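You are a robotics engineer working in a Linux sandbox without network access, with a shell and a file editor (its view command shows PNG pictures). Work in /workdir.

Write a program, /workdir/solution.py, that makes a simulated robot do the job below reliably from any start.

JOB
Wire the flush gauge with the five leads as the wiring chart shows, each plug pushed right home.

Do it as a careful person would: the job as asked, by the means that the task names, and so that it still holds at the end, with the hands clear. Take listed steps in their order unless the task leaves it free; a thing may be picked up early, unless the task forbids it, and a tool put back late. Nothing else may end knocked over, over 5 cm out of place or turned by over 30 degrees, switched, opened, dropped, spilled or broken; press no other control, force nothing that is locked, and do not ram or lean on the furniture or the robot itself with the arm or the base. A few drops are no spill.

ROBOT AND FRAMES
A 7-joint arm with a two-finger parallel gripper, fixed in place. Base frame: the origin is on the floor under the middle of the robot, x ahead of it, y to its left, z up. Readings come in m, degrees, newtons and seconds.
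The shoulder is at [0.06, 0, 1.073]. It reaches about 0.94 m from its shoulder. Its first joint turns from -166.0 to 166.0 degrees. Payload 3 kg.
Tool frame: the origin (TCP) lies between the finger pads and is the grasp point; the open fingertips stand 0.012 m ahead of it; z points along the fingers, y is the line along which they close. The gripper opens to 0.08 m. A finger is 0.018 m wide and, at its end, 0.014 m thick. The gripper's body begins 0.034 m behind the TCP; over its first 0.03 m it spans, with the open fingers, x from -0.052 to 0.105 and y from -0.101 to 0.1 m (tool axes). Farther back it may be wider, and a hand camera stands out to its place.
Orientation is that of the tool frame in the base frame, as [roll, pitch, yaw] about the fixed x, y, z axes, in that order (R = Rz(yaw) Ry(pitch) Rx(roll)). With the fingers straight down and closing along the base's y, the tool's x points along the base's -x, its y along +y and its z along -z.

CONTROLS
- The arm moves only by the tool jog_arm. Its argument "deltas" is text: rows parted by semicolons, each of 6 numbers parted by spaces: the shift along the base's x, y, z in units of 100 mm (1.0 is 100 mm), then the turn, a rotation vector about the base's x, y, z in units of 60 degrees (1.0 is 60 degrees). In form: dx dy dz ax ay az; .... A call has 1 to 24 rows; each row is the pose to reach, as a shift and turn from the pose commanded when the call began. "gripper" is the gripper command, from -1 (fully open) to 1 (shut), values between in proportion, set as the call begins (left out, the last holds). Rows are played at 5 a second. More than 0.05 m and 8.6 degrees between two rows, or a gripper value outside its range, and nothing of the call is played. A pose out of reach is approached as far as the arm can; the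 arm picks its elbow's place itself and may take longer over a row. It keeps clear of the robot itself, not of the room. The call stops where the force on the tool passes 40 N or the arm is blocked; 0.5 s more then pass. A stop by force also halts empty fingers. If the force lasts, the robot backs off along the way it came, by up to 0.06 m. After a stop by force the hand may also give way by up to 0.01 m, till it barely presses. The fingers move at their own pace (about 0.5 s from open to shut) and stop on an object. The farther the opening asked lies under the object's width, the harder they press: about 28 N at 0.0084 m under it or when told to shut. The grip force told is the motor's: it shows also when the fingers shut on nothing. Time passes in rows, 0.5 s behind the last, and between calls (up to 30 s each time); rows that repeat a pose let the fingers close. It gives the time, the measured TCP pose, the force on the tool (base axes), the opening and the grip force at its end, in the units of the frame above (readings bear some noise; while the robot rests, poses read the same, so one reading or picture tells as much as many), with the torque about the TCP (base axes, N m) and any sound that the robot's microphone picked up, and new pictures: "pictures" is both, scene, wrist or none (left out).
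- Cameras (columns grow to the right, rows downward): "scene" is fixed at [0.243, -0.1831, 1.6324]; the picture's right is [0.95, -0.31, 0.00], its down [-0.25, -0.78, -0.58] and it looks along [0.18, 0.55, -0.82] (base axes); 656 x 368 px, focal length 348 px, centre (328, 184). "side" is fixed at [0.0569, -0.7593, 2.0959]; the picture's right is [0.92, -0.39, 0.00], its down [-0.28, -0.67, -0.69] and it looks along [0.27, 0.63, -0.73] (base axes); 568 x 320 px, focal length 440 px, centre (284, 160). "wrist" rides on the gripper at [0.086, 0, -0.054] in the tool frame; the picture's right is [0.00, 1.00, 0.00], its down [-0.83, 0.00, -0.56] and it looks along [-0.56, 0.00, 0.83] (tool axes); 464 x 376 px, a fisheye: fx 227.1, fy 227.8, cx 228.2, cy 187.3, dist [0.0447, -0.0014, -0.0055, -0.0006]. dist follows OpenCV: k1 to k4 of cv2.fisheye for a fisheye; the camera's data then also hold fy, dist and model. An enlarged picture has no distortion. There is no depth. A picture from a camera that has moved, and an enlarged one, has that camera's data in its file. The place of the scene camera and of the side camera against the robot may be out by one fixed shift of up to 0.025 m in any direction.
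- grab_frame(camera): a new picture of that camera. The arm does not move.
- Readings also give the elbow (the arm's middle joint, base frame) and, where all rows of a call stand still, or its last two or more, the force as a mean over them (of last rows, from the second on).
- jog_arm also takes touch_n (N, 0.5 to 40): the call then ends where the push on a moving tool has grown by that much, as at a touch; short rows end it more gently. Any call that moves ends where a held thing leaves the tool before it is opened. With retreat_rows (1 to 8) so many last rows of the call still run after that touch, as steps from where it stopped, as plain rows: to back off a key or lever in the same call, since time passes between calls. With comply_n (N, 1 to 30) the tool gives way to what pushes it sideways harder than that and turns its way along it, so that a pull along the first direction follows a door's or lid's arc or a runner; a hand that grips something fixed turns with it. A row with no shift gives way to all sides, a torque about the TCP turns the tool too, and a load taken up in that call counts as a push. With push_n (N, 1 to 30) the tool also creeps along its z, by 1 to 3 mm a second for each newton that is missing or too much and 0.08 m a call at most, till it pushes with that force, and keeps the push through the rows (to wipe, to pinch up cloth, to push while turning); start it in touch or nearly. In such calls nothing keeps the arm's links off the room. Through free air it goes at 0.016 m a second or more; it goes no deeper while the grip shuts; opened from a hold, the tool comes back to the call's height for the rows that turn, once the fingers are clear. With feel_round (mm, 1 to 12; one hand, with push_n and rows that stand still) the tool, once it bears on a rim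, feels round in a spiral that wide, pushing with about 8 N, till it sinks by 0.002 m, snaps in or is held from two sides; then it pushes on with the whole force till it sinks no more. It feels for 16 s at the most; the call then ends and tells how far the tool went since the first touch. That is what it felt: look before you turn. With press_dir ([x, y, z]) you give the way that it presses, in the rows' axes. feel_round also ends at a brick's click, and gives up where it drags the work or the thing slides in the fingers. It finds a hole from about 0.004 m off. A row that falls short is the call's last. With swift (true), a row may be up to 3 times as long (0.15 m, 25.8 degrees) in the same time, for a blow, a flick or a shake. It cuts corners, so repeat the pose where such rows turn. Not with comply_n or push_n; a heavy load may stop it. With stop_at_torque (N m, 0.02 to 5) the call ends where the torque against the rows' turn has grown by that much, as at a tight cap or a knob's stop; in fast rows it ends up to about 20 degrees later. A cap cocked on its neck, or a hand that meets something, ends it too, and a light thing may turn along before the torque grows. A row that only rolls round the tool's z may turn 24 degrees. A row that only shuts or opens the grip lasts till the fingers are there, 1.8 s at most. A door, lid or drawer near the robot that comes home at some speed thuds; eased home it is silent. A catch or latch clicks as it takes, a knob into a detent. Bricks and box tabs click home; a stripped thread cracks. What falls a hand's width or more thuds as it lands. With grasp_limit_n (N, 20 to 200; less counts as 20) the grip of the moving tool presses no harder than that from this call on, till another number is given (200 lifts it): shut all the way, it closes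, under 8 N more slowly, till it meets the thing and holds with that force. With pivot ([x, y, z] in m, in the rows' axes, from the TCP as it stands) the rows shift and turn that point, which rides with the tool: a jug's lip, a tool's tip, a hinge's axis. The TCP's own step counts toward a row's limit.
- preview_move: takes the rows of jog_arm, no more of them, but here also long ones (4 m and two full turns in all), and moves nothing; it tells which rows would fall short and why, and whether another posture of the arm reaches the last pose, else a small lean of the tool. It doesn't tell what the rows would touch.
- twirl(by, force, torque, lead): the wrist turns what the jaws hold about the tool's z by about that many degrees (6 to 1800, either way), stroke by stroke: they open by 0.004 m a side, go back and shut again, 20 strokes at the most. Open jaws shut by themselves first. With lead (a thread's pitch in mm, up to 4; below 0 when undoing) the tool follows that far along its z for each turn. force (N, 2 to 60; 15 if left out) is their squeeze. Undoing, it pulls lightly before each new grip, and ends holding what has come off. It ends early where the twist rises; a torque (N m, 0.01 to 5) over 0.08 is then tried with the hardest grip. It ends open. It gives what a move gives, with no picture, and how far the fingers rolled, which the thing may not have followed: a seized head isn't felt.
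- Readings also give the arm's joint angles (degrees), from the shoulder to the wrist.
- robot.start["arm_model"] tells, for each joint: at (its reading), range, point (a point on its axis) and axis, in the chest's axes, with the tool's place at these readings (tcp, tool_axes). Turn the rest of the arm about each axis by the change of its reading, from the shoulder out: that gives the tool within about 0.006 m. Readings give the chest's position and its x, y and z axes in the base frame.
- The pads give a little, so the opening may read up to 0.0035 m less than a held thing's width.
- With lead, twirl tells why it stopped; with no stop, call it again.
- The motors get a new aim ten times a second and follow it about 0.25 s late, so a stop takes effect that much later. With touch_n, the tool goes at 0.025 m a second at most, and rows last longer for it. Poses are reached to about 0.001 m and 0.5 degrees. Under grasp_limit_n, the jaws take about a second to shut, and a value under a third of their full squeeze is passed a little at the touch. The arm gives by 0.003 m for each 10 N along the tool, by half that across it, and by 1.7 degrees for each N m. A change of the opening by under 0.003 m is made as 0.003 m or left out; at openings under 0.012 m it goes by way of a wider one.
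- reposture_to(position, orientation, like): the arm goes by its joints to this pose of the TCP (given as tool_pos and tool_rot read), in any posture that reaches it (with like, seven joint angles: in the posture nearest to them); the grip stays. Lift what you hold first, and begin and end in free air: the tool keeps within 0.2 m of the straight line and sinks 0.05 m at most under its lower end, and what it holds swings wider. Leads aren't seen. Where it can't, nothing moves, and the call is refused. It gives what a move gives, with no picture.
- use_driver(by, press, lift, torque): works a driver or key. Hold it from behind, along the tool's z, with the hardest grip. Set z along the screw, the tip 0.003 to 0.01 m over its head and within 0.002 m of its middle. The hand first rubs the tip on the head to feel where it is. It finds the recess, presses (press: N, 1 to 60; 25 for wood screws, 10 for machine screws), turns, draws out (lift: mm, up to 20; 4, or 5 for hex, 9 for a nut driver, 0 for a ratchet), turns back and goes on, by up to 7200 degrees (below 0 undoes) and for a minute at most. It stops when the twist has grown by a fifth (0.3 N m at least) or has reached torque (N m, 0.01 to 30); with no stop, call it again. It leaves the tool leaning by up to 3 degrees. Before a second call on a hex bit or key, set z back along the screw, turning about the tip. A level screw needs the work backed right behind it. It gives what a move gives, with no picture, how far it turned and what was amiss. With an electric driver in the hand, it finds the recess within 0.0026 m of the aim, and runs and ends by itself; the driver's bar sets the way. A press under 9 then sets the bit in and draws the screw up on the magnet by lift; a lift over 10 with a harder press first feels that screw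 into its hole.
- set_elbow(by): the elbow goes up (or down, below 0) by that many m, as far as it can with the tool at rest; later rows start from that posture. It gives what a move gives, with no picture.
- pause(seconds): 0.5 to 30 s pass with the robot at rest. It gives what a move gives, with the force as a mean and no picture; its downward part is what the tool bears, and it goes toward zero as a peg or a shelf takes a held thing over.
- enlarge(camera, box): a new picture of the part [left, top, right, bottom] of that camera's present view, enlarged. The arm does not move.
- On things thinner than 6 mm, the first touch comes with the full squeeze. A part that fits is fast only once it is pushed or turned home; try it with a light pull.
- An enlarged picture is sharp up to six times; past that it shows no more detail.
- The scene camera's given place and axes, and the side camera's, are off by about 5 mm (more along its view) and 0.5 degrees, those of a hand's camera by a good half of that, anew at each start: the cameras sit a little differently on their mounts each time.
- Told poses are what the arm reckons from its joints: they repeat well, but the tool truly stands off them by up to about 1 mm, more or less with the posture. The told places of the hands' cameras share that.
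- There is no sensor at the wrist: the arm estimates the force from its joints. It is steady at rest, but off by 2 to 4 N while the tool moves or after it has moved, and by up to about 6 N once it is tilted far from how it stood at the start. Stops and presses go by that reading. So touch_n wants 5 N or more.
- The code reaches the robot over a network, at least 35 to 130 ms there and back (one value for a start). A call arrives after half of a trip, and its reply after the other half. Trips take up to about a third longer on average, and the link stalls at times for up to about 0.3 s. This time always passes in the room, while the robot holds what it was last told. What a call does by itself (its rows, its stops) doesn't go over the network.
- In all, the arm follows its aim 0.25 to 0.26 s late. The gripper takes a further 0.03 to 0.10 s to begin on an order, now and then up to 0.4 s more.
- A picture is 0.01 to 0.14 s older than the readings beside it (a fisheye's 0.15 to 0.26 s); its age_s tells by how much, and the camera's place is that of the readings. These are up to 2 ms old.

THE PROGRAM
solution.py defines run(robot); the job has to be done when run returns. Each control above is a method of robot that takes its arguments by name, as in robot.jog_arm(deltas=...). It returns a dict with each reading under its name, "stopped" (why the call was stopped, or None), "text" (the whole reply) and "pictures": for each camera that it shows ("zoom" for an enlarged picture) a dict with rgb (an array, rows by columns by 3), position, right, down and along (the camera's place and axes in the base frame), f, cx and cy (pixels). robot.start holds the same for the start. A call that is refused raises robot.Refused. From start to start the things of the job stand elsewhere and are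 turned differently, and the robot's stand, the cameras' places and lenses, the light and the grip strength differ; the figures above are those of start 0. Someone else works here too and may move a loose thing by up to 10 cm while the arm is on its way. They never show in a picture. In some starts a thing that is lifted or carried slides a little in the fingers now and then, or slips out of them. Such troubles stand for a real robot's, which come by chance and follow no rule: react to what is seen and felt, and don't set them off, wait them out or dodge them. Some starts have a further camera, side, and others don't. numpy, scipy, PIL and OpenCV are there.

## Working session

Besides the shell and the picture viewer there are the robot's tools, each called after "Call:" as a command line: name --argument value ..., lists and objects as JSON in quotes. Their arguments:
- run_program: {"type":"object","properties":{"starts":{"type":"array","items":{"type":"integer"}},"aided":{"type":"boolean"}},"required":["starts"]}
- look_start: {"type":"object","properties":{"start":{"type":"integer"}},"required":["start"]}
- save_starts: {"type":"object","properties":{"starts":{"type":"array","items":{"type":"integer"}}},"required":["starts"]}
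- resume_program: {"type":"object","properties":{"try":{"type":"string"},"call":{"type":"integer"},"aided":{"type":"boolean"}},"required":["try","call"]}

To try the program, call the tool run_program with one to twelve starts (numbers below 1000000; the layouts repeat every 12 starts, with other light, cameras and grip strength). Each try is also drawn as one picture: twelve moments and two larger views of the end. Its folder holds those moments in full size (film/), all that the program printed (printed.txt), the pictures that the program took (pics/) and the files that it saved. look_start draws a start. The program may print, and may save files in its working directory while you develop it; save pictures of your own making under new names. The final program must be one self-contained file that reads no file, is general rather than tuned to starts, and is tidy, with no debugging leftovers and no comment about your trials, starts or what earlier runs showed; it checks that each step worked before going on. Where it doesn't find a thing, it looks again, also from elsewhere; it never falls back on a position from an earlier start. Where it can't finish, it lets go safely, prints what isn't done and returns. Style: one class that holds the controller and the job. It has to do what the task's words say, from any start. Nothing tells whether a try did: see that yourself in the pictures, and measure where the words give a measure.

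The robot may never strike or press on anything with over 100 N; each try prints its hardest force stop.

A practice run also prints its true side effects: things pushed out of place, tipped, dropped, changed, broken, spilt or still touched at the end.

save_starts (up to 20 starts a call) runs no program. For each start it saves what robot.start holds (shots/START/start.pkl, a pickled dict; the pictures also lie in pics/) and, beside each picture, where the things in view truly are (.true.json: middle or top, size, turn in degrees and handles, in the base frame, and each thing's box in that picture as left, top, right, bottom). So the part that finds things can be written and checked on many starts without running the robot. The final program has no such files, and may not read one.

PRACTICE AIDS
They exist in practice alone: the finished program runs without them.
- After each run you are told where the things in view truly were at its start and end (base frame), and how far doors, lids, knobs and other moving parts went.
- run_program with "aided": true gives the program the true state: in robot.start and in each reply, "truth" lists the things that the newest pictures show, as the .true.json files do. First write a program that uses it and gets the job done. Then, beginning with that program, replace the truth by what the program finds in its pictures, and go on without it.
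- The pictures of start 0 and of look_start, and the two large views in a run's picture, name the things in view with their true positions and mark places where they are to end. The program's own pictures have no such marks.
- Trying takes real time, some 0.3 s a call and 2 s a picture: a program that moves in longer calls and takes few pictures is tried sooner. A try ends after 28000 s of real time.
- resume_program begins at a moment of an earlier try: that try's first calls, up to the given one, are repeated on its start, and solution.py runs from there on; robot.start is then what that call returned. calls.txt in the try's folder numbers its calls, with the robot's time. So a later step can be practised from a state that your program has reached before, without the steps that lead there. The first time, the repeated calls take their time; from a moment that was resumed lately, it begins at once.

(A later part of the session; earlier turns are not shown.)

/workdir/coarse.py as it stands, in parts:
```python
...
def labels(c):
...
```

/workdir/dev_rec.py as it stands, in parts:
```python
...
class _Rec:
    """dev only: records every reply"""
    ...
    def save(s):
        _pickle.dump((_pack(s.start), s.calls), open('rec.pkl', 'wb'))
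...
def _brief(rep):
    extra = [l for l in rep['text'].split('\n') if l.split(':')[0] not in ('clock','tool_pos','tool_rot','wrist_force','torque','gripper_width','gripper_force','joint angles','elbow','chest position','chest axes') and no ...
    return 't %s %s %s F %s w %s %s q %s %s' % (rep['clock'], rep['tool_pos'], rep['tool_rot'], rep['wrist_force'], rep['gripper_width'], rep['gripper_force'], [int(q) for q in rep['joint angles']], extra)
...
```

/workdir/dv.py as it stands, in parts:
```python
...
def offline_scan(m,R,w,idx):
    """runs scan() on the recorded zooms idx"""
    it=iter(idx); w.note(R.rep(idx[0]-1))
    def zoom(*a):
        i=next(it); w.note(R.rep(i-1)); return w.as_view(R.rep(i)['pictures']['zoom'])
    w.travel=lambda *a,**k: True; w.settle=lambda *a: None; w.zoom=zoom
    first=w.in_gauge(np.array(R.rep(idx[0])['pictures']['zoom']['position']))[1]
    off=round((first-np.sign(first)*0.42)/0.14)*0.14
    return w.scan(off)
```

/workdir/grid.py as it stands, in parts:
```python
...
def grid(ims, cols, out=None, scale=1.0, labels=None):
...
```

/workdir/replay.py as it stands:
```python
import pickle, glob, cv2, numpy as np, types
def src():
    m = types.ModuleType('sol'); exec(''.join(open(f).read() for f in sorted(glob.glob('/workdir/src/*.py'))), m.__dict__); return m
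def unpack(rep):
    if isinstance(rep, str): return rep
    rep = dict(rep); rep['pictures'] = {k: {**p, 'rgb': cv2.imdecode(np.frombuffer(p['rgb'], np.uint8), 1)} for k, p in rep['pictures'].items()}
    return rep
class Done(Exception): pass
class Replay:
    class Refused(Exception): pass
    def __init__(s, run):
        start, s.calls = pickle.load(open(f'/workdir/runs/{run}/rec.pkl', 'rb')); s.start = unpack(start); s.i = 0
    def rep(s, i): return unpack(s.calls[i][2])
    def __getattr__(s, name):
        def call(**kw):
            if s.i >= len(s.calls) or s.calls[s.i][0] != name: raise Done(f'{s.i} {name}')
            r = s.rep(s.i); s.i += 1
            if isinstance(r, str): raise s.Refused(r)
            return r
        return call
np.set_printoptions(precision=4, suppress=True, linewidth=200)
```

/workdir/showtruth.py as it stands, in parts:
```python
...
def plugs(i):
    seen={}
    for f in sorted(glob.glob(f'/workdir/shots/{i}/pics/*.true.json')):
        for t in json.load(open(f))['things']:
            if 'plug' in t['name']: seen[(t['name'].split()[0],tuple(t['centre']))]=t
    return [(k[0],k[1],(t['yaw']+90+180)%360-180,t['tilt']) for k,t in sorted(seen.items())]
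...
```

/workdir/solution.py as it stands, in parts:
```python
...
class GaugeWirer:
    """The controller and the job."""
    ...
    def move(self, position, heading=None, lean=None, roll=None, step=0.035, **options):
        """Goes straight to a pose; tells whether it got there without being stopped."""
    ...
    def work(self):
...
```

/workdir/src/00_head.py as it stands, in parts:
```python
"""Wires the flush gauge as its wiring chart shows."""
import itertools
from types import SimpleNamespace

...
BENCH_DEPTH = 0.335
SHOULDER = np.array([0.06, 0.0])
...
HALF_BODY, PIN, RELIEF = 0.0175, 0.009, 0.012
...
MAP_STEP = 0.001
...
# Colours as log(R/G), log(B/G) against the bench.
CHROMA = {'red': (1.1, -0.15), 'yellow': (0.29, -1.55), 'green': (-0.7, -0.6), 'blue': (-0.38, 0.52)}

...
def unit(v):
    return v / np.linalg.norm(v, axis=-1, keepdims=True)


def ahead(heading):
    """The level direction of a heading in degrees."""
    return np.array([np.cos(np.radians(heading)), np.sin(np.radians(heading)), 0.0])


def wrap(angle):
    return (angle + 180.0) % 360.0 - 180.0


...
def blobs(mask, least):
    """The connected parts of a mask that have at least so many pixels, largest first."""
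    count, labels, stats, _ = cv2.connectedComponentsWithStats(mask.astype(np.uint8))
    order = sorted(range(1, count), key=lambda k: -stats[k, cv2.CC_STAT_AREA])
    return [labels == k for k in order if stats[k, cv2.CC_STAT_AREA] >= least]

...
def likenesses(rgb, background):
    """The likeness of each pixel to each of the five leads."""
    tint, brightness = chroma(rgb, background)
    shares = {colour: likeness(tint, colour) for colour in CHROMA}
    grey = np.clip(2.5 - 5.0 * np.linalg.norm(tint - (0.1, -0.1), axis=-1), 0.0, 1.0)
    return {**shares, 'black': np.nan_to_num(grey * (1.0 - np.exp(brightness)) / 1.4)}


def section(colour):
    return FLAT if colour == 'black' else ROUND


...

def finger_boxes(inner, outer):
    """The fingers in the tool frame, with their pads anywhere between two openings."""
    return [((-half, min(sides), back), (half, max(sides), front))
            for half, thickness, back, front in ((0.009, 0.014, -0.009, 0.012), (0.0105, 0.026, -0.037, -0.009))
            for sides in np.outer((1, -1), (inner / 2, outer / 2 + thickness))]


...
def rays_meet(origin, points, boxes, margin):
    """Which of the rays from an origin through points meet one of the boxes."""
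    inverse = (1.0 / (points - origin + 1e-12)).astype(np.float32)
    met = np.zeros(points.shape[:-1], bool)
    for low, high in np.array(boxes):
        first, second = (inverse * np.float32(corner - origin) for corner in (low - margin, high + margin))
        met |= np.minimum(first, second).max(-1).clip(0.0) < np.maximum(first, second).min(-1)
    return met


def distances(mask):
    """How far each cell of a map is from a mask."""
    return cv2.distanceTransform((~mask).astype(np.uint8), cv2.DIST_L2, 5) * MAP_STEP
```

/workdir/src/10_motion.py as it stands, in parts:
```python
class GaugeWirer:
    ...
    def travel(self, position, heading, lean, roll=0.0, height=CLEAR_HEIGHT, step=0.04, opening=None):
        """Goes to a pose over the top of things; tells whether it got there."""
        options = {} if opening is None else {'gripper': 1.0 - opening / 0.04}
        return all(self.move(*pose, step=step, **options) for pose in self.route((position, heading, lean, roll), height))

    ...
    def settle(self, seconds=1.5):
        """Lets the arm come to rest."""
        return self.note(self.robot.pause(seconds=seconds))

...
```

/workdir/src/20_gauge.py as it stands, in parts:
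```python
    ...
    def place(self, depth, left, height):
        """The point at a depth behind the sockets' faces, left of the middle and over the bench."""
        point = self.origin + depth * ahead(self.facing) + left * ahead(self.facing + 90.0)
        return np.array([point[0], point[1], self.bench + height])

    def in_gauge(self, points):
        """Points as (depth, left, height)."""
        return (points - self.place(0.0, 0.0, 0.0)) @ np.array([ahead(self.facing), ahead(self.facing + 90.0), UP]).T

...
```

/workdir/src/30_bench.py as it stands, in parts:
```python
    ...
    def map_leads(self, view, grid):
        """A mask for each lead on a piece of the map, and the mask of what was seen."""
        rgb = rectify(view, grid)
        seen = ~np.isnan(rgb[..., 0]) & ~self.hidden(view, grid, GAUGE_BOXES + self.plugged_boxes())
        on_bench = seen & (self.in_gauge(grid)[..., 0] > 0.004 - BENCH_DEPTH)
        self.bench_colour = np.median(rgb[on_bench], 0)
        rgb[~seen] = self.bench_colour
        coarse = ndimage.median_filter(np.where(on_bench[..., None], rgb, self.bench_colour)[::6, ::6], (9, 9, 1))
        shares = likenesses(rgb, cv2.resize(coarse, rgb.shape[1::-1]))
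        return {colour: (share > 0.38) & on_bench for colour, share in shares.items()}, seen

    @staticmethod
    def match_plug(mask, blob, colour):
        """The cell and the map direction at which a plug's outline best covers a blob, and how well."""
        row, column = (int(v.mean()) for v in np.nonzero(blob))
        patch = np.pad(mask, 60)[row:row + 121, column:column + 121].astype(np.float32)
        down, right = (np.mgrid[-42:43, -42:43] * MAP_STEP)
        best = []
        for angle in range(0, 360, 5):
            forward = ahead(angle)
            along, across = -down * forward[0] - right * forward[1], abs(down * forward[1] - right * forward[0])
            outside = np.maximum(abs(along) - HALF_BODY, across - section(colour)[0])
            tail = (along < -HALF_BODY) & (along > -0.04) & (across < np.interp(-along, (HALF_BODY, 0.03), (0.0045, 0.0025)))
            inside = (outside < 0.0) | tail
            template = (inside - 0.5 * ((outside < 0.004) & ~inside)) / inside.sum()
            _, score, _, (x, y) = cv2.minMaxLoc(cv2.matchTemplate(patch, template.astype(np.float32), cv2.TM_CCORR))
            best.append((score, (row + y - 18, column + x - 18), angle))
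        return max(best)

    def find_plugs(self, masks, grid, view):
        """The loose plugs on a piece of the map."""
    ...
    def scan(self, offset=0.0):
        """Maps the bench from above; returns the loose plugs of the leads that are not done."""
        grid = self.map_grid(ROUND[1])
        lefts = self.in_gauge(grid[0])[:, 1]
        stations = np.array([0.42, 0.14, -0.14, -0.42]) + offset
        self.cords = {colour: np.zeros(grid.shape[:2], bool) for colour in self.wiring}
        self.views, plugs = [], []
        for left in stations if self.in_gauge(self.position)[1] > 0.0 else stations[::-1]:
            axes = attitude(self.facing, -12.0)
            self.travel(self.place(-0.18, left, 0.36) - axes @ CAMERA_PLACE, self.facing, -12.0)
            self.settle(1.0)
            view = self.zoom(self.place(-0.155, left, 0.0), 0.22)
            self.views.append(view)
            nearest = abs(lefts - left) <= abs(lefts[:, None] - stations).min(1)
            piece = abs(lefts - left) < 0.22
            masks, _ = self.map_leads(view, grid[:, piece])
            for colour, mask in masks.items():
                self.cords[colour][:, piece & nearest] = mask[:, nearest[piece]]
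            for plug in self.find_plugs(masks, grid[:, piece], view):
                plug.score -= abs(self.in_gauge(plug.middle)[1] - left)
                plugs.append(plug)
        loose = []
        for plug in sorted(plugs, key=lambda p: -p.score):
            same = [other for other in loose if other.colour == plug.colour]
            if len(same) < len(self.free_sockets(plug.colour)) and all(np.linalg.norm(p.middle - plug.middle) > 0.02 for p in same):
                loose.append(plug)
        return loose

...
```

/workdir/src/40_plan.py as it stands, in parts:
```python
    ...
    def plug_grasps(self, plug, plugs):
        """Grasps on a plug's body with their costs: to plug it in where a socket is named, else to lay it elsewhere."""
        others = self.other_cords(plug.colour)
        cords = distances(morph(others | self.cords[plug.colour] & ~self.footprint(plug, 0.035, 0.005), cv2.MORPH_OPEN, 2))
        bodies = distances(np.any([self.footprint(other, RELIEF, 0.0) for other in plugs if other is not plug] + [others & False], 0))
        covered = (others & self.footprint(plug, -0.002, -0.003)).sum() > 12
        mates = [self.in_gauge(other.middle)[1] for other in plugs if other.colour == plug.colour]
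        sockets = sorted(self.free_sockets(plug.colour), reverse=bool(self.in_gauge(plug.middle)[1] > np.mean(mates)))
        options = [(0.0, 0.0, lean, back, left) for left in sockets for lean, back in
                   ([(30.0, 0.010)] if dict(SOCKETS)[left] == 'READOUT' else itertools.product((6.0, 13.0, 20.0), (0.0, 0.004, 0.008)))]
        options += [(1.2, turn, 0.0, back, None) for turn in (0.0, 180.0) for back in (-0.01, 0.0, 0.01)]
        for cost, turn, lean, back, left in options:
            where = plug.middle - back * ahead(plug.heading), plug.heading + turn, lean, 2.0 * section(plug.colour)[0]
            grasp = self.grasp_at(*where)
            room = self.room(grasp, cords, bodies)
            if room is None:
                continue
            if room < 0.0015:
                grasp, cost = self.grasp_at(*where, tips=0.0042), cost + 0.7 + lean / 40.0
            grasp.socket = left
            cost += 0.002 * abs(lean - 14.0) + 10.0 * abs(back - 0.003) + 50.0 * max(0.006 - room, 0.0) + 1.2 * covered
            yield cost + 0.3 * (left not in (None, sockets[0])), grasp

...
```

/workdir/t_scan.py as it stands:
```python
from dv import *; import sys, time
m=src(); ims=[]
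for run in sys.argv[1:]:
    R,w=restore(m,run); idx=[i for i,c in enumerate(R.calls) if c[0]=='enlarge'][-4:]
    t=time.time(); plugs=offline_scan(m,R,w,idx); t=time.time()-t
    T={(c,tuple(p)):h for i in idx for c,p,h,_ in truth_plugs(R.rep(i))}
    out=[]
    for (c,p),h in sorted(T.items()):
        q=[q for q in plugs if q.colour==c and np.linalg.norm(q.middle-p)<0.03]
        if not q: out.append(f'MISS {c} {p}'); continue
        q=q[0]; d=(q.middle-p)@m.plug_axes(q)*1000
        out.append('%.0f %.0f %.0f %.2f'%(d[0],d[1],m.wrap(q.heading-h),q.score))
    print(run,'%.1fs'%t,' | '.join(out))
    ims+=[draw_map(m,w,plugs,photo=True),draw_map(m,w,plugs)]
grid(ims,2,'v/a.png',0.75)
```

View /workdir/v/a.png

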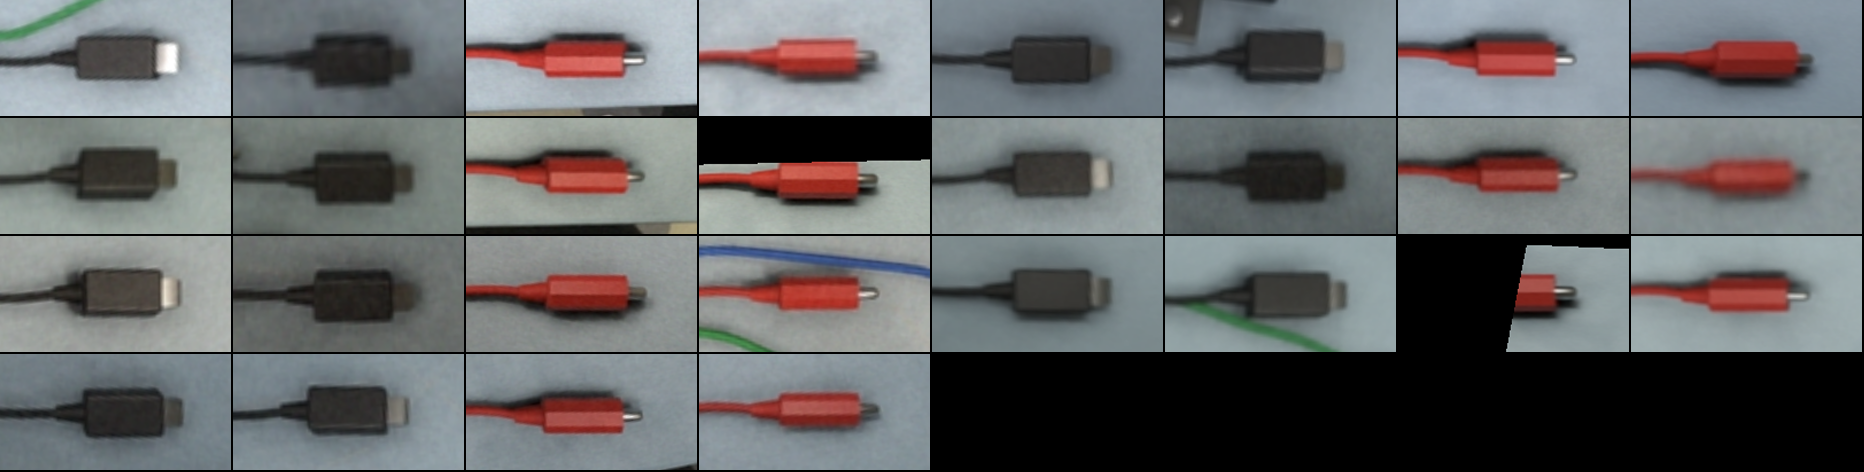

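```bash
cd /workdir && python3 - <<'E'
s=open('src/00_head.py').read()
s=s.replace("(1.0 - np.exp(brightness)) / 1.4)","(1.0 - np.exp(brightness)))")
s=s.replace('''        first, second = (inverse * np.float32(corner - origin) for corner in (low - margin, high + margin))
        met |= np.minimum(first, second).max(-1).clip(0.0) < np.maximum(first, second).min(-1)
''','''        first, second = ([inverse[k] * np.float32(corner[k] - origin[k]) for k in range(3)] for corner in (low - margin, high + margin))
        met |= np.minimum(first, second).max(0).clip(0.0) < np.maximum(first, second).min(0)
''').replace("inverse = (1.0 / (points - origin + 1e-12)).astype(np.float32)","inverse = np.ascontiguousarray(np.moveaxis(1.0 / (points - origin + 1e-12), -1, 0), np.float32)")
s=s.replace("import itertools\n","import functools\nimport itertools\n")
s=s.replace('''def finger_boxes(''','''@functools.cache
def plug_template(half_width, angle):
    """A plug seen from above, for matching on the map: body and cord count for it, their border against it."""
    forward, left = np.mgrid[42:-43:-1, 42:-43:-1] * MAP_STEP
    x, y, _ = ahead(angle)
    along, across = forward * x + left * y, abs(left * x - forward * y)
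    outside = np.maximum(abs(along) - HALF_BODY, across - half_width)
    tail = (along < 0.0) & (along > -0.04) & (across < np.interp(-along, (HALF_BODY, 0.03), (0.0045, 0.0025)))
    inside = (outside < 0.0) | tail
    return ((inside - 0.5 * ((outside < 0.004) & ~inside)) / inside.sum()).astype(np.float32)


def finger_boxes(''')
open('src/00_head.py','w').write(s)

s=open('src/30_bench.py').read()
a=s.index("        down, right = (np.mgrid"); b=s.index("            best.append(")
s=s[:a]+'''        best = []
        for angle in range(0, 360, 5):
            _, score, _, (x, y) = cv2.minMaxLoc(cv2.matchTemplate(patch, plug_template(section(colour)[0], angle), cv2.TM_CCORR))
'''+s[b:]
s=s.replace('''        return {colour: (share > 0.38) & on_bench for colour, share in shares.items()}, seen
''','''        masks = {colour: (share > 0.38) & on_bench for colour, share in shares.items()}
        beside = distances(np.any([masks[colour] for colour in CHROMA], 0)) < 0.0065
        for blob in blobs(masks['black'], 1):
            masks['black'][blob] = (blob & ~beside).sum() > 40
        return masks, seen
''')
a=s.index("        lefts = self.in_gauge(grid[0])"); b=s.index("        loose = []")
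s=s[:a]+'''        lefts = self.in_gauge(grid[0])[:, 1]
        stations = np.array([0.41, 0.14, -0.13, -0.4]) + offset
        nearest = np.full(grid.shape[:2], np.inf)
        self.cords = {colour: np.zeros(grid.shape[:2], bool) for colour in self.wiring}
        self.views, plugs = [], []
        for left in stations if self.in_gauge(self.position)[1] > 0.0 else stations[::-1]:
            position = self.place(-0.11, left, 0.29)
            position[:2] = SHOULDER + unit(position[:2] - SHOULDER) * min(np.linalg.norm(position[:2] - SHOULDER), 0.73)
            self.travel(position, self.facing, -12.0)
            self.settle(1.0)
            view = self.zoom(self.place(-0.165, left, 0.0), 0.23)
            self.views.append(view)
            piece = np.s_[:, slice(*np.nonzero(abs(lefts - left) < 0.3)[0][[0, -1]])]
            masks, seen = self.map_leads(view, grid[piece])
            distance = np.where(seen, np.linalg.norm(grid[piece] - view.origin, axis=2), np.inf)
            for colour, mask in masks.items():
                np.copyto(self.cords[colour][piece], mask, where=distance < nearest[piece])
            nearest[piece] = np.minimum(nearest[piece], distance)
            for plug in self.find_plugs(masks, grid[piece], view):
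                plug.score -= np.linalg.norm((plug.middle - view.origin)[:2])
                plugs.append(plug)
'''+s[b:]
s=s.replace("coarse = ndimage.median_filter(np.where(on_bench[..., None], rgb, self.bench_colour)[::6, ::6], (9, 9, 1))\n        shares = likenesses(rgb, cv2.resize(coarse, rgb.shape[1::-1]))",
"bench = np.where(on_bench[..., None], rgb, self.bench_colour).astype(np.uint8)\n        shares = likenesses(rgb, cv2.medianBlur(bench, 61))")
open('src/30_bench.py','w').write(s)
s=open('src/40_plan.py').read()
s=s.replace("itertools.product((6.0, 13.0, 20.0), (0.0, 0.004, 0.008))","itertools.product((6.0, 13.0, 20.0, 28.0), (0.0, 0.004, 0.008))")
open('src/40_plan.py','w').write(s)
s=open('dv.py').read()
s=s.replace("off=round((first-np.sign(first)*0.42)/0.14)*0.14","off=0.0")
open('dv.py','w').write(s)
E
cat >> t_scan.py <<'E'
E
sed -i 's/    ims+=\[draw_map(m,w,plugs,photo=True),draw_map(m,w,plugs)\]/    w.reachable=lambda g: True; t=time.time(); p,g=w.choose(plugs); print("  ",p.colour,w.in_gauge(g.position),"%.0f"%g.heading,g.lean,g.socket,"%.1fs"%(time.time()-t)); ims+=[draw_map(m,w,plugs,g)]/' t_scan.py; python3 t_scan.py 015_start{12,14,22,23,16,17,18} | cut -c1-220
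```

```text
015_start12 9.3s 0 0 3 0.82 | 3 -0 2 0.72 | 1 -0 -2 0.84 | 1 0 1 0.80 | 1 -1 -1 0.88 | 2 -0 -1 0.77 | 1 -1 -3 0.78 | 1 1 2 0.83 | 2 -1 -0 0.82 | 3 -1 -0 0.79
   blue [-0.1063  0.144   0.0147] 85 13.0 0.0 4.5s
015_start14 7.4s 2 -0 2 0.84 | 0 -0 2 0.73 | 1 -0 -2 0.76 | 2 -1 -2 0.79 | 2 -0 2 0.86 | 1 1 2 0.84 | 1 -0 0 0.82 | 4 -1 0 0.75 | 2 -1 0 0.83 | -0 -0 0 0.81
   blue [-0.0315  0.2712  0.0123] 90 0.0 None 4.9s
015_start22 7.9s 1 -0 1 0.70 | 2 -1 -1 0.73 | -0 1 2 0.82 | 1 -1 1 0.79 | 1 -0 -0 0.89 | 3 -1 -2 0.76 | 3 1 -4 0.75 | 1 -1 1 0.79 | 3 -2 -178 0.80 | -0 2 -178 0.78
   green [-0.1157 -0.435   0.0147] -95 13.0 -0.21 6.2s
015_start23 7.3s 1 1 4 0.86 | 2 1 2 0.72 | 0 -0 1 0.89 | 0 -0 1 0.73 | 4 1 1 0.81 | 2 -0 0 0.83 | 2 1 -3 0.82 | 2 0 1 0.83 | 0 1 1 0.86 | 3 0 2 0.74
   black [-0.1231 -0.417   0.0159] -95 30.0 -0.4 3.1s
015_start16 8.3s 2 -0 2 0.81 | 3 -1 -2 0.74 | 1 -0 1 0.80 | 2 -0 1 0.83 | 1 1 0 0.89 | 2 -0 -1 0.92 | 3 0 0 0.83 | 2 1 -1 0.90 | 4 -0 0 0.87 | 1 1 -2 0.81
   black [-0.1111 -0.219   0.0159] -95 30.0 -0.4 5.7s
015_start17 8.5s 1 -1 -2 0.86 | 3 -1 3 0.79 | 2 1 2 0.83 | 0 -1 -0 0.76 | 2 -0 2 0.90 | 2 0 -2 0.78 | 3 -1 -2 0.81 | 1 0 -2 0.84 | 1 1 -0 0.90 | 3 0 -0 0.74
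   black [-0.133   0.327   0.0147] 90 13.0 -0.1 5.6s
015_start18 8.5s 3 -1 -2 0.81 | -0 1 4 0.81 | 1 -0 0 0.74 | 3 1 0 0.77 | -0 -0 -2 0.84 | 5 1 3 0.82 | 0 -1 -4 0.81 | 3 1 1 0.90 | 5 -0 -1 0.76 | -0 -0 0 0.78
   blue [-0.032  -0.264   0.0139] -90 6.0 -0.3 3.8s
```

View /workdir/v/a.png

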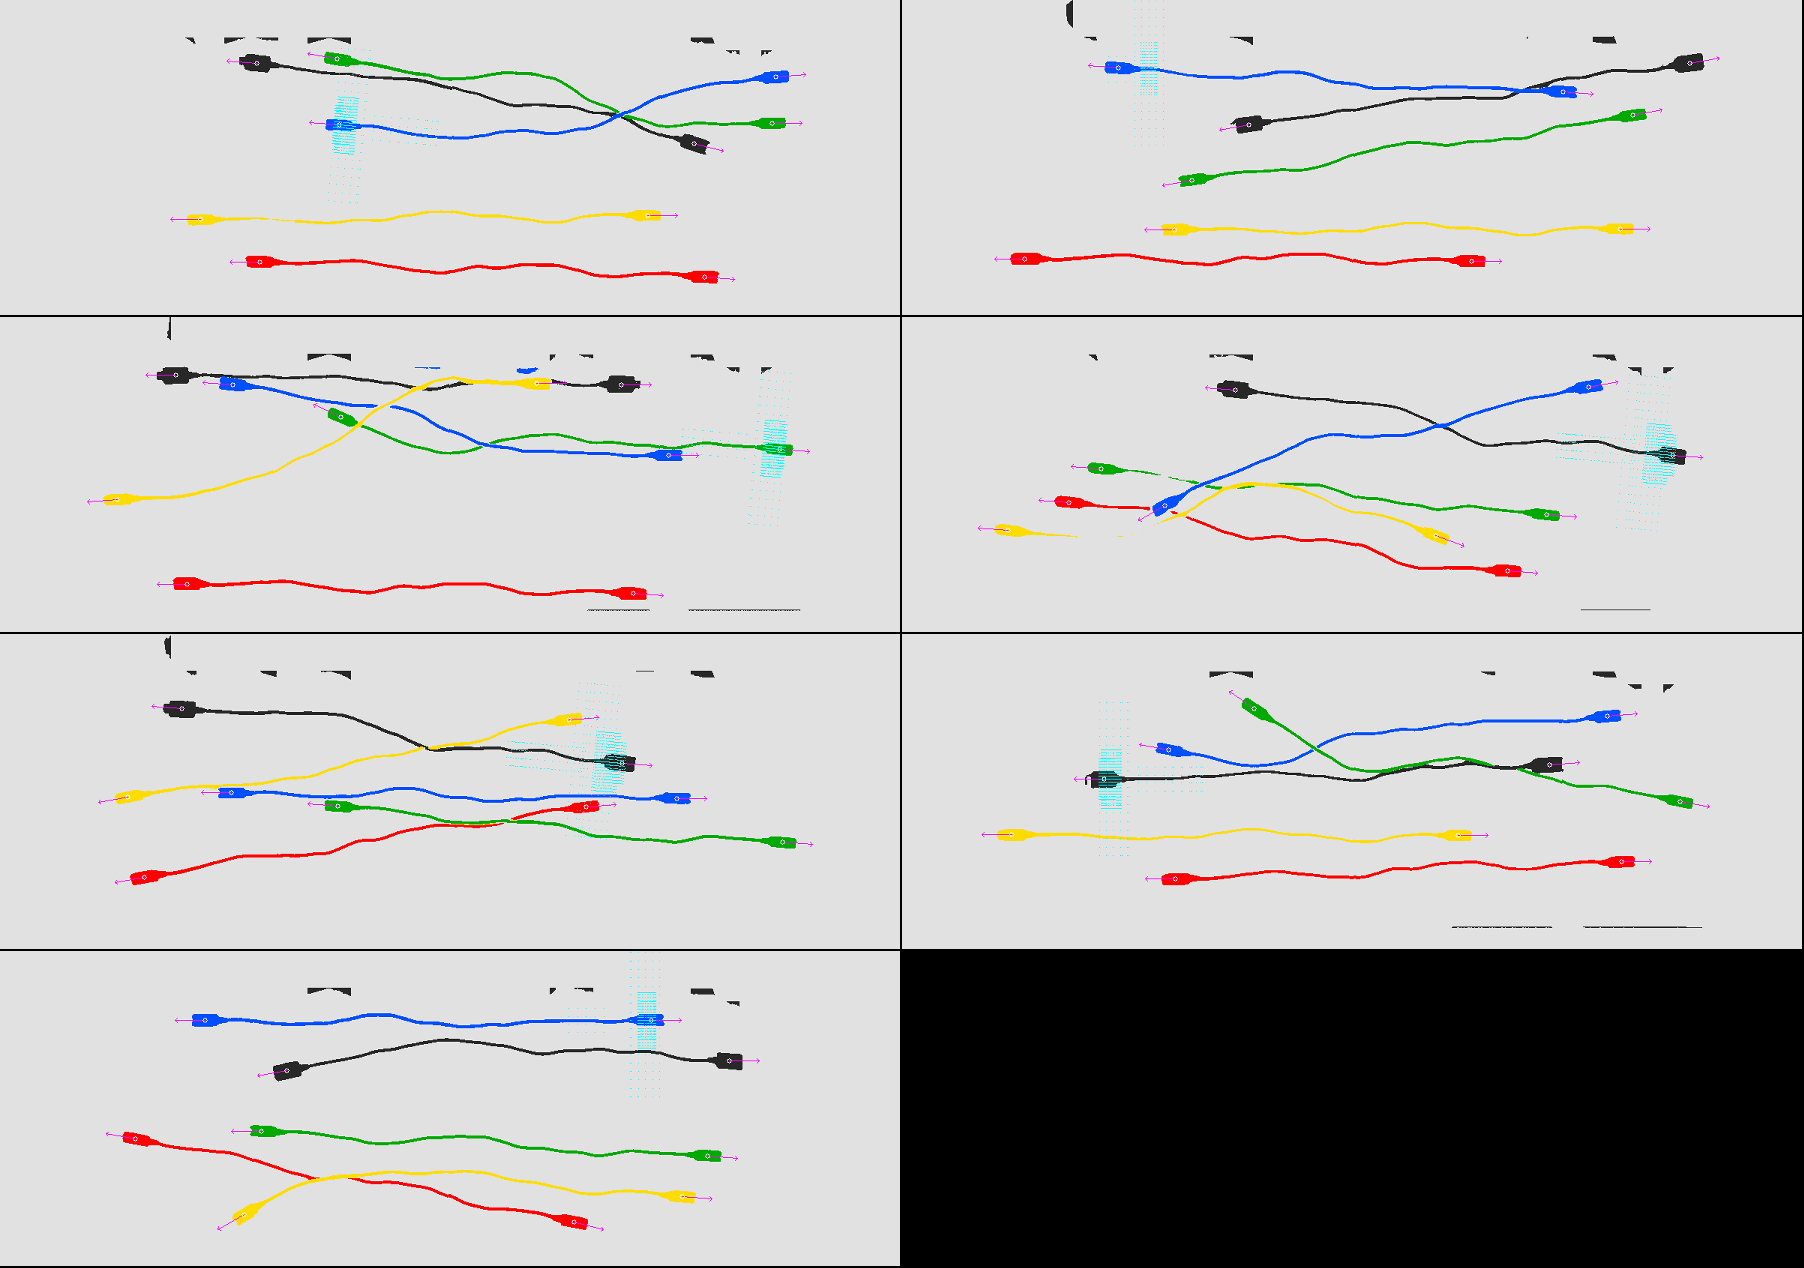

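```bash
cd /workdir && df -h . | tail -1 && python3 - <<'E'
s=open('src/00_head.py').read()
s=s.replace("'yellow': (0.29, -1.55)","'yellow': (0.22, -1.15)")
open('src/00_head.py','w').write(s)
s=open('src/30_bench.py').read()
s=s.replace('''        on_bench = seen & (self.in_gauge(grid)[..., 0] > 0.004 - BENCH_DEPTH)
''','''        depth = self.in_gauge(grid)[..., 0]
        on_bench = seen & (depth > 0.007 - BENCH_DEPTH)
''')
s=s.replace("masks['black'][blob] = (blob & ~beside).sum() > 40","masks['black'][blob] = (blob & ~beside & (depth < 0.0)).sum() > 40")
s=s.replace("        for blob in blobs(masks['black'], 1):\n            masks['black'][blob] = (blob & ~beside & (depth < 0.0)).sum() > 40\n",
"        labels, count = ndimage.label(masks['black'], np.ones((3, 3)))\n        masks['black'] &= (np.bincount(labels[~beside & (depth < 0.0)], minlength=count + 1) > 40)[labels]\n")
open('src/30_bench.py','w').write(s)
E
cat > src/60_run.py <<'E'

    def run(self):
        try:
            self.work()
        except Trouble as trouble:
            print('Stopped:', trouble)
        self.move(np.r_[self.position[:2], max(self.position[2], self.bench + 0.25)])
        for colour in (*CHROMA, 'black'):
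            count = list(self.plugged.values()).count(colour)
            if count < 2:
                print('Not done: the %s lead has %d of its 2 plugs in.' % (colour, count))


def run(robot):
    GaugeWirer(robot).run()
E
cat > exp.py <<'E'

_LOG = open('log.txt', 'w', buffering=1)
def _log(*a): print(*a, file=_LOG)
def _f(x):
    if isinstance(x, SimpleNamespace):
        d = vars(x)
        if 'middle' in d: return '<%s %s h%.1f p%.1f s%.2f>' % (d['colour'], (_W.in_gauge(d['middle'])*1000).round(1), d['heading'], d.get('pitch', 0), d.get('score', 0))
        if 'socket' in d: return '<G %s h%.0f l%.0f w%.4f o%.3f -> %s>' % ((_W.in_gauge(d['position'])*1000).round(1), d['heading'], d['lean'], d['width'], d['opening'], d['socket'])
        return '<view>'
    if isinstance(x, (list, tuple)): return '[' + ' '.join(_f(v) for v in x) + ']'
    if isinstance(x, float): return '%.4g' % x
    return str(x)
def _truth(w, point):
    for name, kw, rep in reversed(w.robot.calls):
        if name == 'enlarge' and 'truth' in rep:
            t = [t for t in rep['truth'] if 'plug' in t['name']]
            if not t: return ''
            t = min(t, key=lambda t: np.linalg.norm(np.array(t['centre']) - point)); h = t['yaw'] + 90
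            return 'TRUE %s h%.0f t%s' % ((w.in_gauge(np.array(t['centre']) + 0.0015*ahead(h))*1000).round(1), wrap(h), t['tilt'])
    return ''
def _wrap(name, show_args=False):
    f = getattr(GaugeWirer, name)
    def g(self, *a, **k):
        global _W; _W = self
        n0, t0 = len(self.robot.calls), _time.process_time()
        try: r = f(self, *a, **k)
        except Trouble as e:
            _log('#%d-%d %s TROUBLE %s | %s' % (n0, len(self.robot.calls), name, e, _brief(self.reply))); raise
        extra = ''
        if name == 'scan': r_ = ' '.join('%s(%.0f,%.0f)' % (p.colour[:3], *(self.in_gauge(p.middle)[:2]*1000)) for p in sorted(r, key=lambda p: p.colour)) + ' plugged %d' % len(self.plugged)
        elif name == 'survey_gauge': r_ = ''; _log('STATE', *self.origin, self.facing, *self.camera_shift, *self.camera_turn)
        else: r_ = _f(r)
        if name == 'fit_plug': extra = 'from ' + _f(a[0]) + ' ' + _truth(self, r.middle)
        if name in ('lower', 'grip', 'holds_pull'): extra = '%s F%s w%s %s' % ((self.in_gauge(self.position)*1000).round(1), self.reply['wrist_force'], self.width, self.reply['gripper_force'])
        _log('#%d-%d t%.0f cpu%.1f %s %s %s %s' % (n0, len(self.robot.calls), self.reply['clock'], _time.process_time() - t0, name, _f(a) if show_args else '', r_, extra))
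        return r
    setattr(GaugeWirer, name, g)
for _n in ('survey_gauge', 'read_chart', 'scan', 'choose', 'fit_plug', 'lower', 'grip', 'take', 'fetch', 'plug_in', 'holds_pull', 'put_away', 'resting_place', 'work'):
    if hasattr(GaugeWirer, _n): _wrap(_n)
_wrap('push_home', True)
_note = GaugeWirer.note
def _note2(self, reply):
    r = _note(self, reply)
    if reply.get('stopped') or 'out of reach' in reply['text'] or 'heard' in reply['text']:
        _log('   ! #%d %s' % (len(self.robot.calls), _brief(reply)))
    return r
GaugeWirer.note = _note2
_reach = GaugeWirer.reachable
def _reach2(self, goal):
    r = _reach(self, goal)
    if not r: _log('   unreachable', _f(goal), self.robot.calls[-1][2]['text'][-260:].replace('\n', ' '))
    return r
GaugeWirer.reachable = _reach2

def run(robot):
    robot = _Rec(robot)
    try:
        GaugeWirer(robot).run()
    finally:
        robot.save()
E
cat src/*.py dev_rec.py exp.py > solution.py; python3 -c "import solution"; rm -f log.txt
```

```text
/dev/vda        252G  1.9G   80G   3% /
```

Call:
run_program --starts '[13,17,21,15]' --aided true

```text
start 13: the program crashed; ended at 1411 s after 720 calls; force stops 3, the hardest at 45 N; side effects: none; picture: runs/016_start13/film.png
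truly, at the start (base frame, m): red lead middle [0.32, 0.345, 0.743]; red plug middle [0.354, 0.637, 0.747], turned -5.0 degrees; red plug middle [0.304, 0.05, 0.747], turned 174.0 degrees; yellow lead middle [0.344, 0.413, 0.743]; yellow plug middle [0.304, 0.705, 0.747], turned 7.0 degrees; yellow plug middle [0.387, 0.121, 0.747], turned -172.0 degrees; green lead middle [0.426, 0.364, 0.743]; green plug middle [0.41, 0.659, 0.747], turned 3.0 degrees; green plug middle [0.444, 0.068, 0.747], turned -177.0 degrees; blue lead middle [0.497, 0.194, 0.743]; blue plug middle [0.468, 0.488, 0.747], turned 6.0 degrees; blue plug middle [0.526, -0.101, 0.747], turned -174.0 degrees; black lead middle [0.556, 0.346, 0.743]; black plug middle [0.578, 0.641, 0.746], turned -4.0 degrees; black plug middle [0.534, 0.051, 0.746], turned 176.0 degrees
truly, at the end (base frame, m): red lead middle [0.407, 0.431, 0.751]; red plug middle [0.413, 0.661, 0.748], turned -39.0 degrees; red plug middle [0.586, 0.389, 0.785], turned -87.0 degrees; yellow lead middle [0.469, 0.423, 0.759]; yellow plug middle [0.586, 0.55, 0.784], turned -90.0 degrees; yellow plug middle [0.586, 0.44, 0.785], turned -89.0 degrees; green lead middle [0.423, 0.189, 0.751]; green plug middle [0.586, 0.29, 0.785], turned -90.0 degrees; green plug middle [0.525, 0.075, 0.751], turned -71.0 degrees; blue lead middle [0.376, 0.099, 0.751]; blue plug middle [0.425, 0.259, 0.748], turned -56.0 degrees; blue plug middle [0.586, 0.041, 0.785], turned -93.0 degrees; black lead middle [0.396, 0.125, 0.745]; black plug middle [0.447, 0.212, 0.749], turned -83.0 degrees; black plug middle [0.585, -0.015, 0.746], turned -145.0 degrees
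Trying again: the green plug did not go home
Trying again: the red plug did not go home
Trying again: the red plug did not go home
Trying again: the red plug did not go home
Trying again: the fingers did not close on the black lead
Trying again: the fingers did not close on the black lead
REFUSED enlarge -42 is not a number from 0 to 376
Traceback (most recent call last):
  File "solution.py", line 1015, in run
    GaugeWirer(robot).run()
    ~~~~~~~~~~~~~~~~~~~~~^^
  File "solution.py", line 922, in run
    self.work()
    ~~~~~~~~~^^
  File "solution.py", line 983, in g
    try: r = f(self, *a, **k)
             ~^^^^^^^^^^^^^^^
  File "solution.py", line 902, in work
    plugs = self.scan((0.0, 0.14, -0.14)[misses % 3])
  File "solution.py", line 983, in g
    try: r = f(self, *a, **k)
             ~^^^^^^^^^^^^^^^
  File "solution.py", line 589, in scan
    view = self.zoom(self.place(-0.165, left, 0.0), 0.23)
  File "solution.py", line 349, in zoom
    return self.as_view(self.robot.enlarge(camera='wrist', box=box)['pictures']['zoom'])
                        ~~~~~~~~~~~~~~~~~~^^^^^^^^^^^^^^^^^^^^^^^^^
  File "solution.py", line 943, in call
    try: rep = f(**kw)
               ~^^^^^^
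Refused: -42 is not a number from 0 to 376

start 17: the program ran to its end; ended at 2150 s after 1286 calls; force stops 6, the hardest at 43 N; side effects: none; picture: runs/016_start17/film.png
truly, at the start (base frame, m): red lead middle [0.349, 0.278, 0.743]; red plug middle [0.337, 0.573, 0.747], turned 2.0 degrees; red plug middle [0.36, -0.018, 0.747], turned -178.0 degrees; yellow lead middle [0.395, 0.495, 0.743]; yellow plug middle [0.397, 0.791, 0.747], turned 0.0 degrees; yellow plug middle [0.395, 0.2, 0.747], turned 180.0 degrees; green lead middle [0.487, 0.194, 0.743]; green plug middle [0.564, 0.469, 0.747], turned -33.0 degrees; green plug middle [0.441, -0.095, 0.747], turned 168.0 degrees; blue lead middle [0.528, 0.294, 0.743]; blue plug middle [0.51, 0.583, 0.747], turned -12.0 degrees; blue plug middle [0.555, 0.0, 0.747], turned -175.0 degrees; black lead middle [0.48, 0.375, 0.743]; black plug middle [0.47, 0.67, 0.746], turned 2.0 degrees; black plug middle [0.49, 0.08, 0.747], turned -178.0 degrees
truly, at the end (base frame, m): red lead middle [0.392, 0.451, 0.748]; red plug middle [0.586, 0.39, 0.784], turned -90.0 degrees; yellow lead middle [0.487, 0.415, 0.761]; yellow plug middle [0.586, 0.55, 0.784], turned -90.0 degrees; yellow plug middle [0.586, 0.439, 0.785], turned -87.0 degrees; green lead middle [0.44, 0.201, 0.76]; green plug middle [0.586, 0.29, 0.784], turned -163.0 degrees; green plug middle [0.584, 0.13, 0.785], turned -90.0 degrees; blue lead middle [0.484, 0.233, 0.756]; blue plug middle [0.586, 0.34, 0.784], turned -92.0 degrees; blue plug middle [0.586, 0.04, 0.784], turned -92.0 degrees; black lead middle [0.385, 0.256, 0.753]; black plug middle [0.586, 0.241, 0.785], turned -93.0 degrees; black plug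 middle [0.425, 0.134, 0.75], turned -8.0 degrees
Trying again: the fingers did not close on the black lead
Trying again: the blue plug did not go home
Trying again: the red plug did not go home
Trying again: the red plug did not go home
Trying again: the red plug did not go home
Trying again: the red plug did not go home
Trying again: the fingers did not close on the black lead
Trying again: the fingers did not close on the black lead
Trying again: the red plug did not go home
Trying again: something is in the way of the fingers
Trying again: the fingers did not close on the black lead
Stopped: no plug that is left can be found and taken
Not done: the red lead has 1 of its 2 plugs in.
Not done: the black lead has 1 of its 2 plugs in.

start 21: the program crashed; ended at 1091 s after 604 calls; force stops 1, the hardest at 40 N; side effects: none; picture: runs/016_start21/film.png
truly, at the start (base frame, m): red lead middle [0.282, 0.198, 0.743]; red plug middle [0.29, 0.494, 0.747], turned -2.0 degrees; red plug middle [0.273, -0.098, 0.747], turned 178.0 degrees; yellow lead middle [0.36, 0.348, 0.743]; yellow plug middle [0.39, 0.643, 0.747], turned -6.0 degrees; yellow plug middle [0.333, 0.054, 0.747], turned 174.0 degrees; green lead middle [0.458, 0.275, 0.743]; green plug middle [0.407, 0.565, 0.747], turned 11.0 degrees; green plug middle [0.523, -0.012, 0.747], turned -166.0 degrees; blue lead middle [0.397, 0.182, 0.743]; blue plug middle [0.395, 0.477, 0.747], turned 0.0 degrees; blue plug middle [0.4, -0.114, 0.747], turned -180.0 degrees; black lead middle [0.494, 0.093, 0.742]; black plug middle [0.489, 0.387, 0.746], turned 1.0 degrees; black plug middle [0.497, -0.201, 0.746], turned -179.0 degrees
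truly, at the end (base frame, m): red lead middle [0.395, 0.413, 0.757]; red plug middle [0.537, 0.56, 0.785], turned -90.0 degrees; red plug middle [0.536, 0.29, 0.784], turned -90.0 degrees; yellow lead middle [0.396, 0.366, 0.757]; yellow plug middle [0.536, 0.45, 0.784], turned -90.0 degrees; yellow plug middle [0.536, 0.34, 0.784], turned -90.0 degrees; green lead middle [0.481, 0.181, 0.755]; green plug middle [0.537, 0.189, 0.785], turned -89.0 degrees; green plug middle [0.513, -0.029, 0.748], turned 171.0 degrees; blue lead middle [0.421, 0.125, 0.754]; blue plug middle [0.536, 0.24, 0.784], turned -91.0 degrees; blue plug middle [0.537, -0.06, 0.784], turned -91.0 degrees; black lead middle [0.374, 0.089, 0.746]; black plug middle [0.471, 0.302, 0.746], turned -42.0 degrees; black plug middle [0.504, -0.102, 0.747], turned -142.0 degrees
Trying again: the fingers did not close on the black lead
Trying again: the fingers did not close on the black lead
Trying again: the fingers did not close on the black lead
Trying again: the fingers did not close on the black lead
Trying again: the fingers did not close on the black lead
Trying again: the fingers did not close on the black lead
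Trying again: the fingers did not close on the black lead
Trying again: the fingers did not close on the black lead
REFUSED enlarge -42 is not a number from 0 to 376
Traceback (most recent call last):
  File "solution.py", line 1015, in run
    GaugeWirer(robot).run()
    ~~~~~~~~~~~~~~~~~~~~~^^
  File "solution.py", line 922, in run
    self.work()
    ~~~~~~~~~^^
  File "solution.py", line 983, in g
    try: r = f(self, *a, **k)
             ~^^^^^^^^^^^^^^^
  File "solution.py", line 902, in work
    plugs = self.scan((0.0, 0.14, -0.14)[misses % 3])
  File "solution.py", line 983, in g
    try: r = f(self, *a, **k)
             ~^^^^^^^^^^^^^^^
  File "solution.py", line 589, in scan
    view = self.zoom(self.place(-0.165, left, 0.0), 0.23)
  File "solution.py", line 349, in zoom
    return self.as_view(self.robot.enlarge(camera='wrist', box=box)['pictures']['zoom'])
                        ~~~~~~~~~~~~~~~~~~^^^^^^^^^^^^^^^^^^^^^^^^^
  File "solution.py", line 943, in call
    try: rep = f(**kw)
               ~^^^^^^
Refused: -42 is not a number from 0 to 376

start 15: the program ran to its end; ended at 2702 s after 1414 calls; force stops 2, the hardest at 40 N; side effects: none; picture: runs/016_start15/film.png
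truly, at the start (base frame, m): red lead middle [0.361, 0.194, 0.743]; red plug middle [0.358, 0.49, 0.747], turned 1.0 degrees; red plug middle [0.364, -0.101, 0.747], turned -180.0 degrees; yellow lead middle [0.456, 0.277, 0.743]; yellow plug middle [0.424, 0.568, 0.747], turned 6.0 degrees; yellow plug middle [0.491, -0.008, 0.747], turned -156.0 degrees; green lead middle [0.477, 0.121, 0.743]; green plug middle [0.466, 0.414, 0.748], turned -2.0 degrees; green plug middle [0.487, -0.172, 0.747], turned -175.0 degrees; blue lead middle [0.558, 0.206, 0.743]; blue plug middle [0.578, 0.501, 0.747], turned -4.0 degrees; blue plug middle [0.538, -0.09, 0.747], turned 176.0 degrees; black lead middle [0.589, 0.082, 0.743]; black plug middle [0.593, 0.377, 0.746], turned -1.0 degrees; black plug middle [0.584, -0.214, 0.746], turned 179.0 degrees
truly, at the end (base frame, m): red lead middle [0.497, 0.315, 0.752]; red plug middle [0.637, 0.29, 0.784], turned -91.0 degrees; red plug middle [0.508, 0.426, 0.748], turned -22.0 degrees; yellow lead middle [0.509, 0.332, 0.757]; yellow plug middle [0.636, 0.45, 0.784], turned -91.0 degrees; yellow plug middle [0.636, 0.34, 0.784], turned -90.0 degrees; green lead middle [0.496, 0.13, 0.76]; green plug middle [0.637, 0.19, 0.785], turned -90.0 degrees; green plug middle [0.637, 0.03, 0.785], turned -90.0 degrees; blue lead middle [0.507, 0.103, 0.756]; blue plug middle [0.636, 0.24, 0.785], turned -90.0 degrees; blue plug middle [0.636, -0.06, 0.784], turned -91.0 degrees; black lead middle [0.442, 0.034, 0.743]; black plug middle [0.558, 0.292, 0.746], turned -20.0 degrees; black plug middle [0.48, -0.171, 0.746], turned -101.0 degrees
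Trying again: the fingers did not close on the red lead
Trying again: the fingers did not close on the black lead
Trying again: the fingers did not close on the black lead
Trying again: the red plug did not go home
Trying again: the fingers did not close on the black lead
Trying again: the hand did not get to the black lead
Trying again: the hand did not get to the black lead
Trying again: the hand did not get to the black lead
Trying again: the hand did not get to the black lead
Trying again: the hand did not get to the black lead
Trying again: the hand did not get to the black lead
Trying again: the hand did not get to the black lead
Trying again: the hand did not get to the black lead
Trying again: the hand did not get to the black lead
Trying again: the hand did not get to the black lead
Trying again: the hand did not get to the black lead
Trying again: the hand did not get to the black lead
Trying again: the hand did not get to the black lead
Trying again: the hand did not get to the black lead
Trying again: the hand did not get to the black lead
Trying again: the fingers did not close on the black lead
Trying again: the black plug did not go home
Trying again: the black plug did not go home
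Trying again: the black plug did not go home
Trying again: the black plug did not go home
Stopped: too many steps failed
Not done: the black lead has 0 of its 2 plugs in.
```

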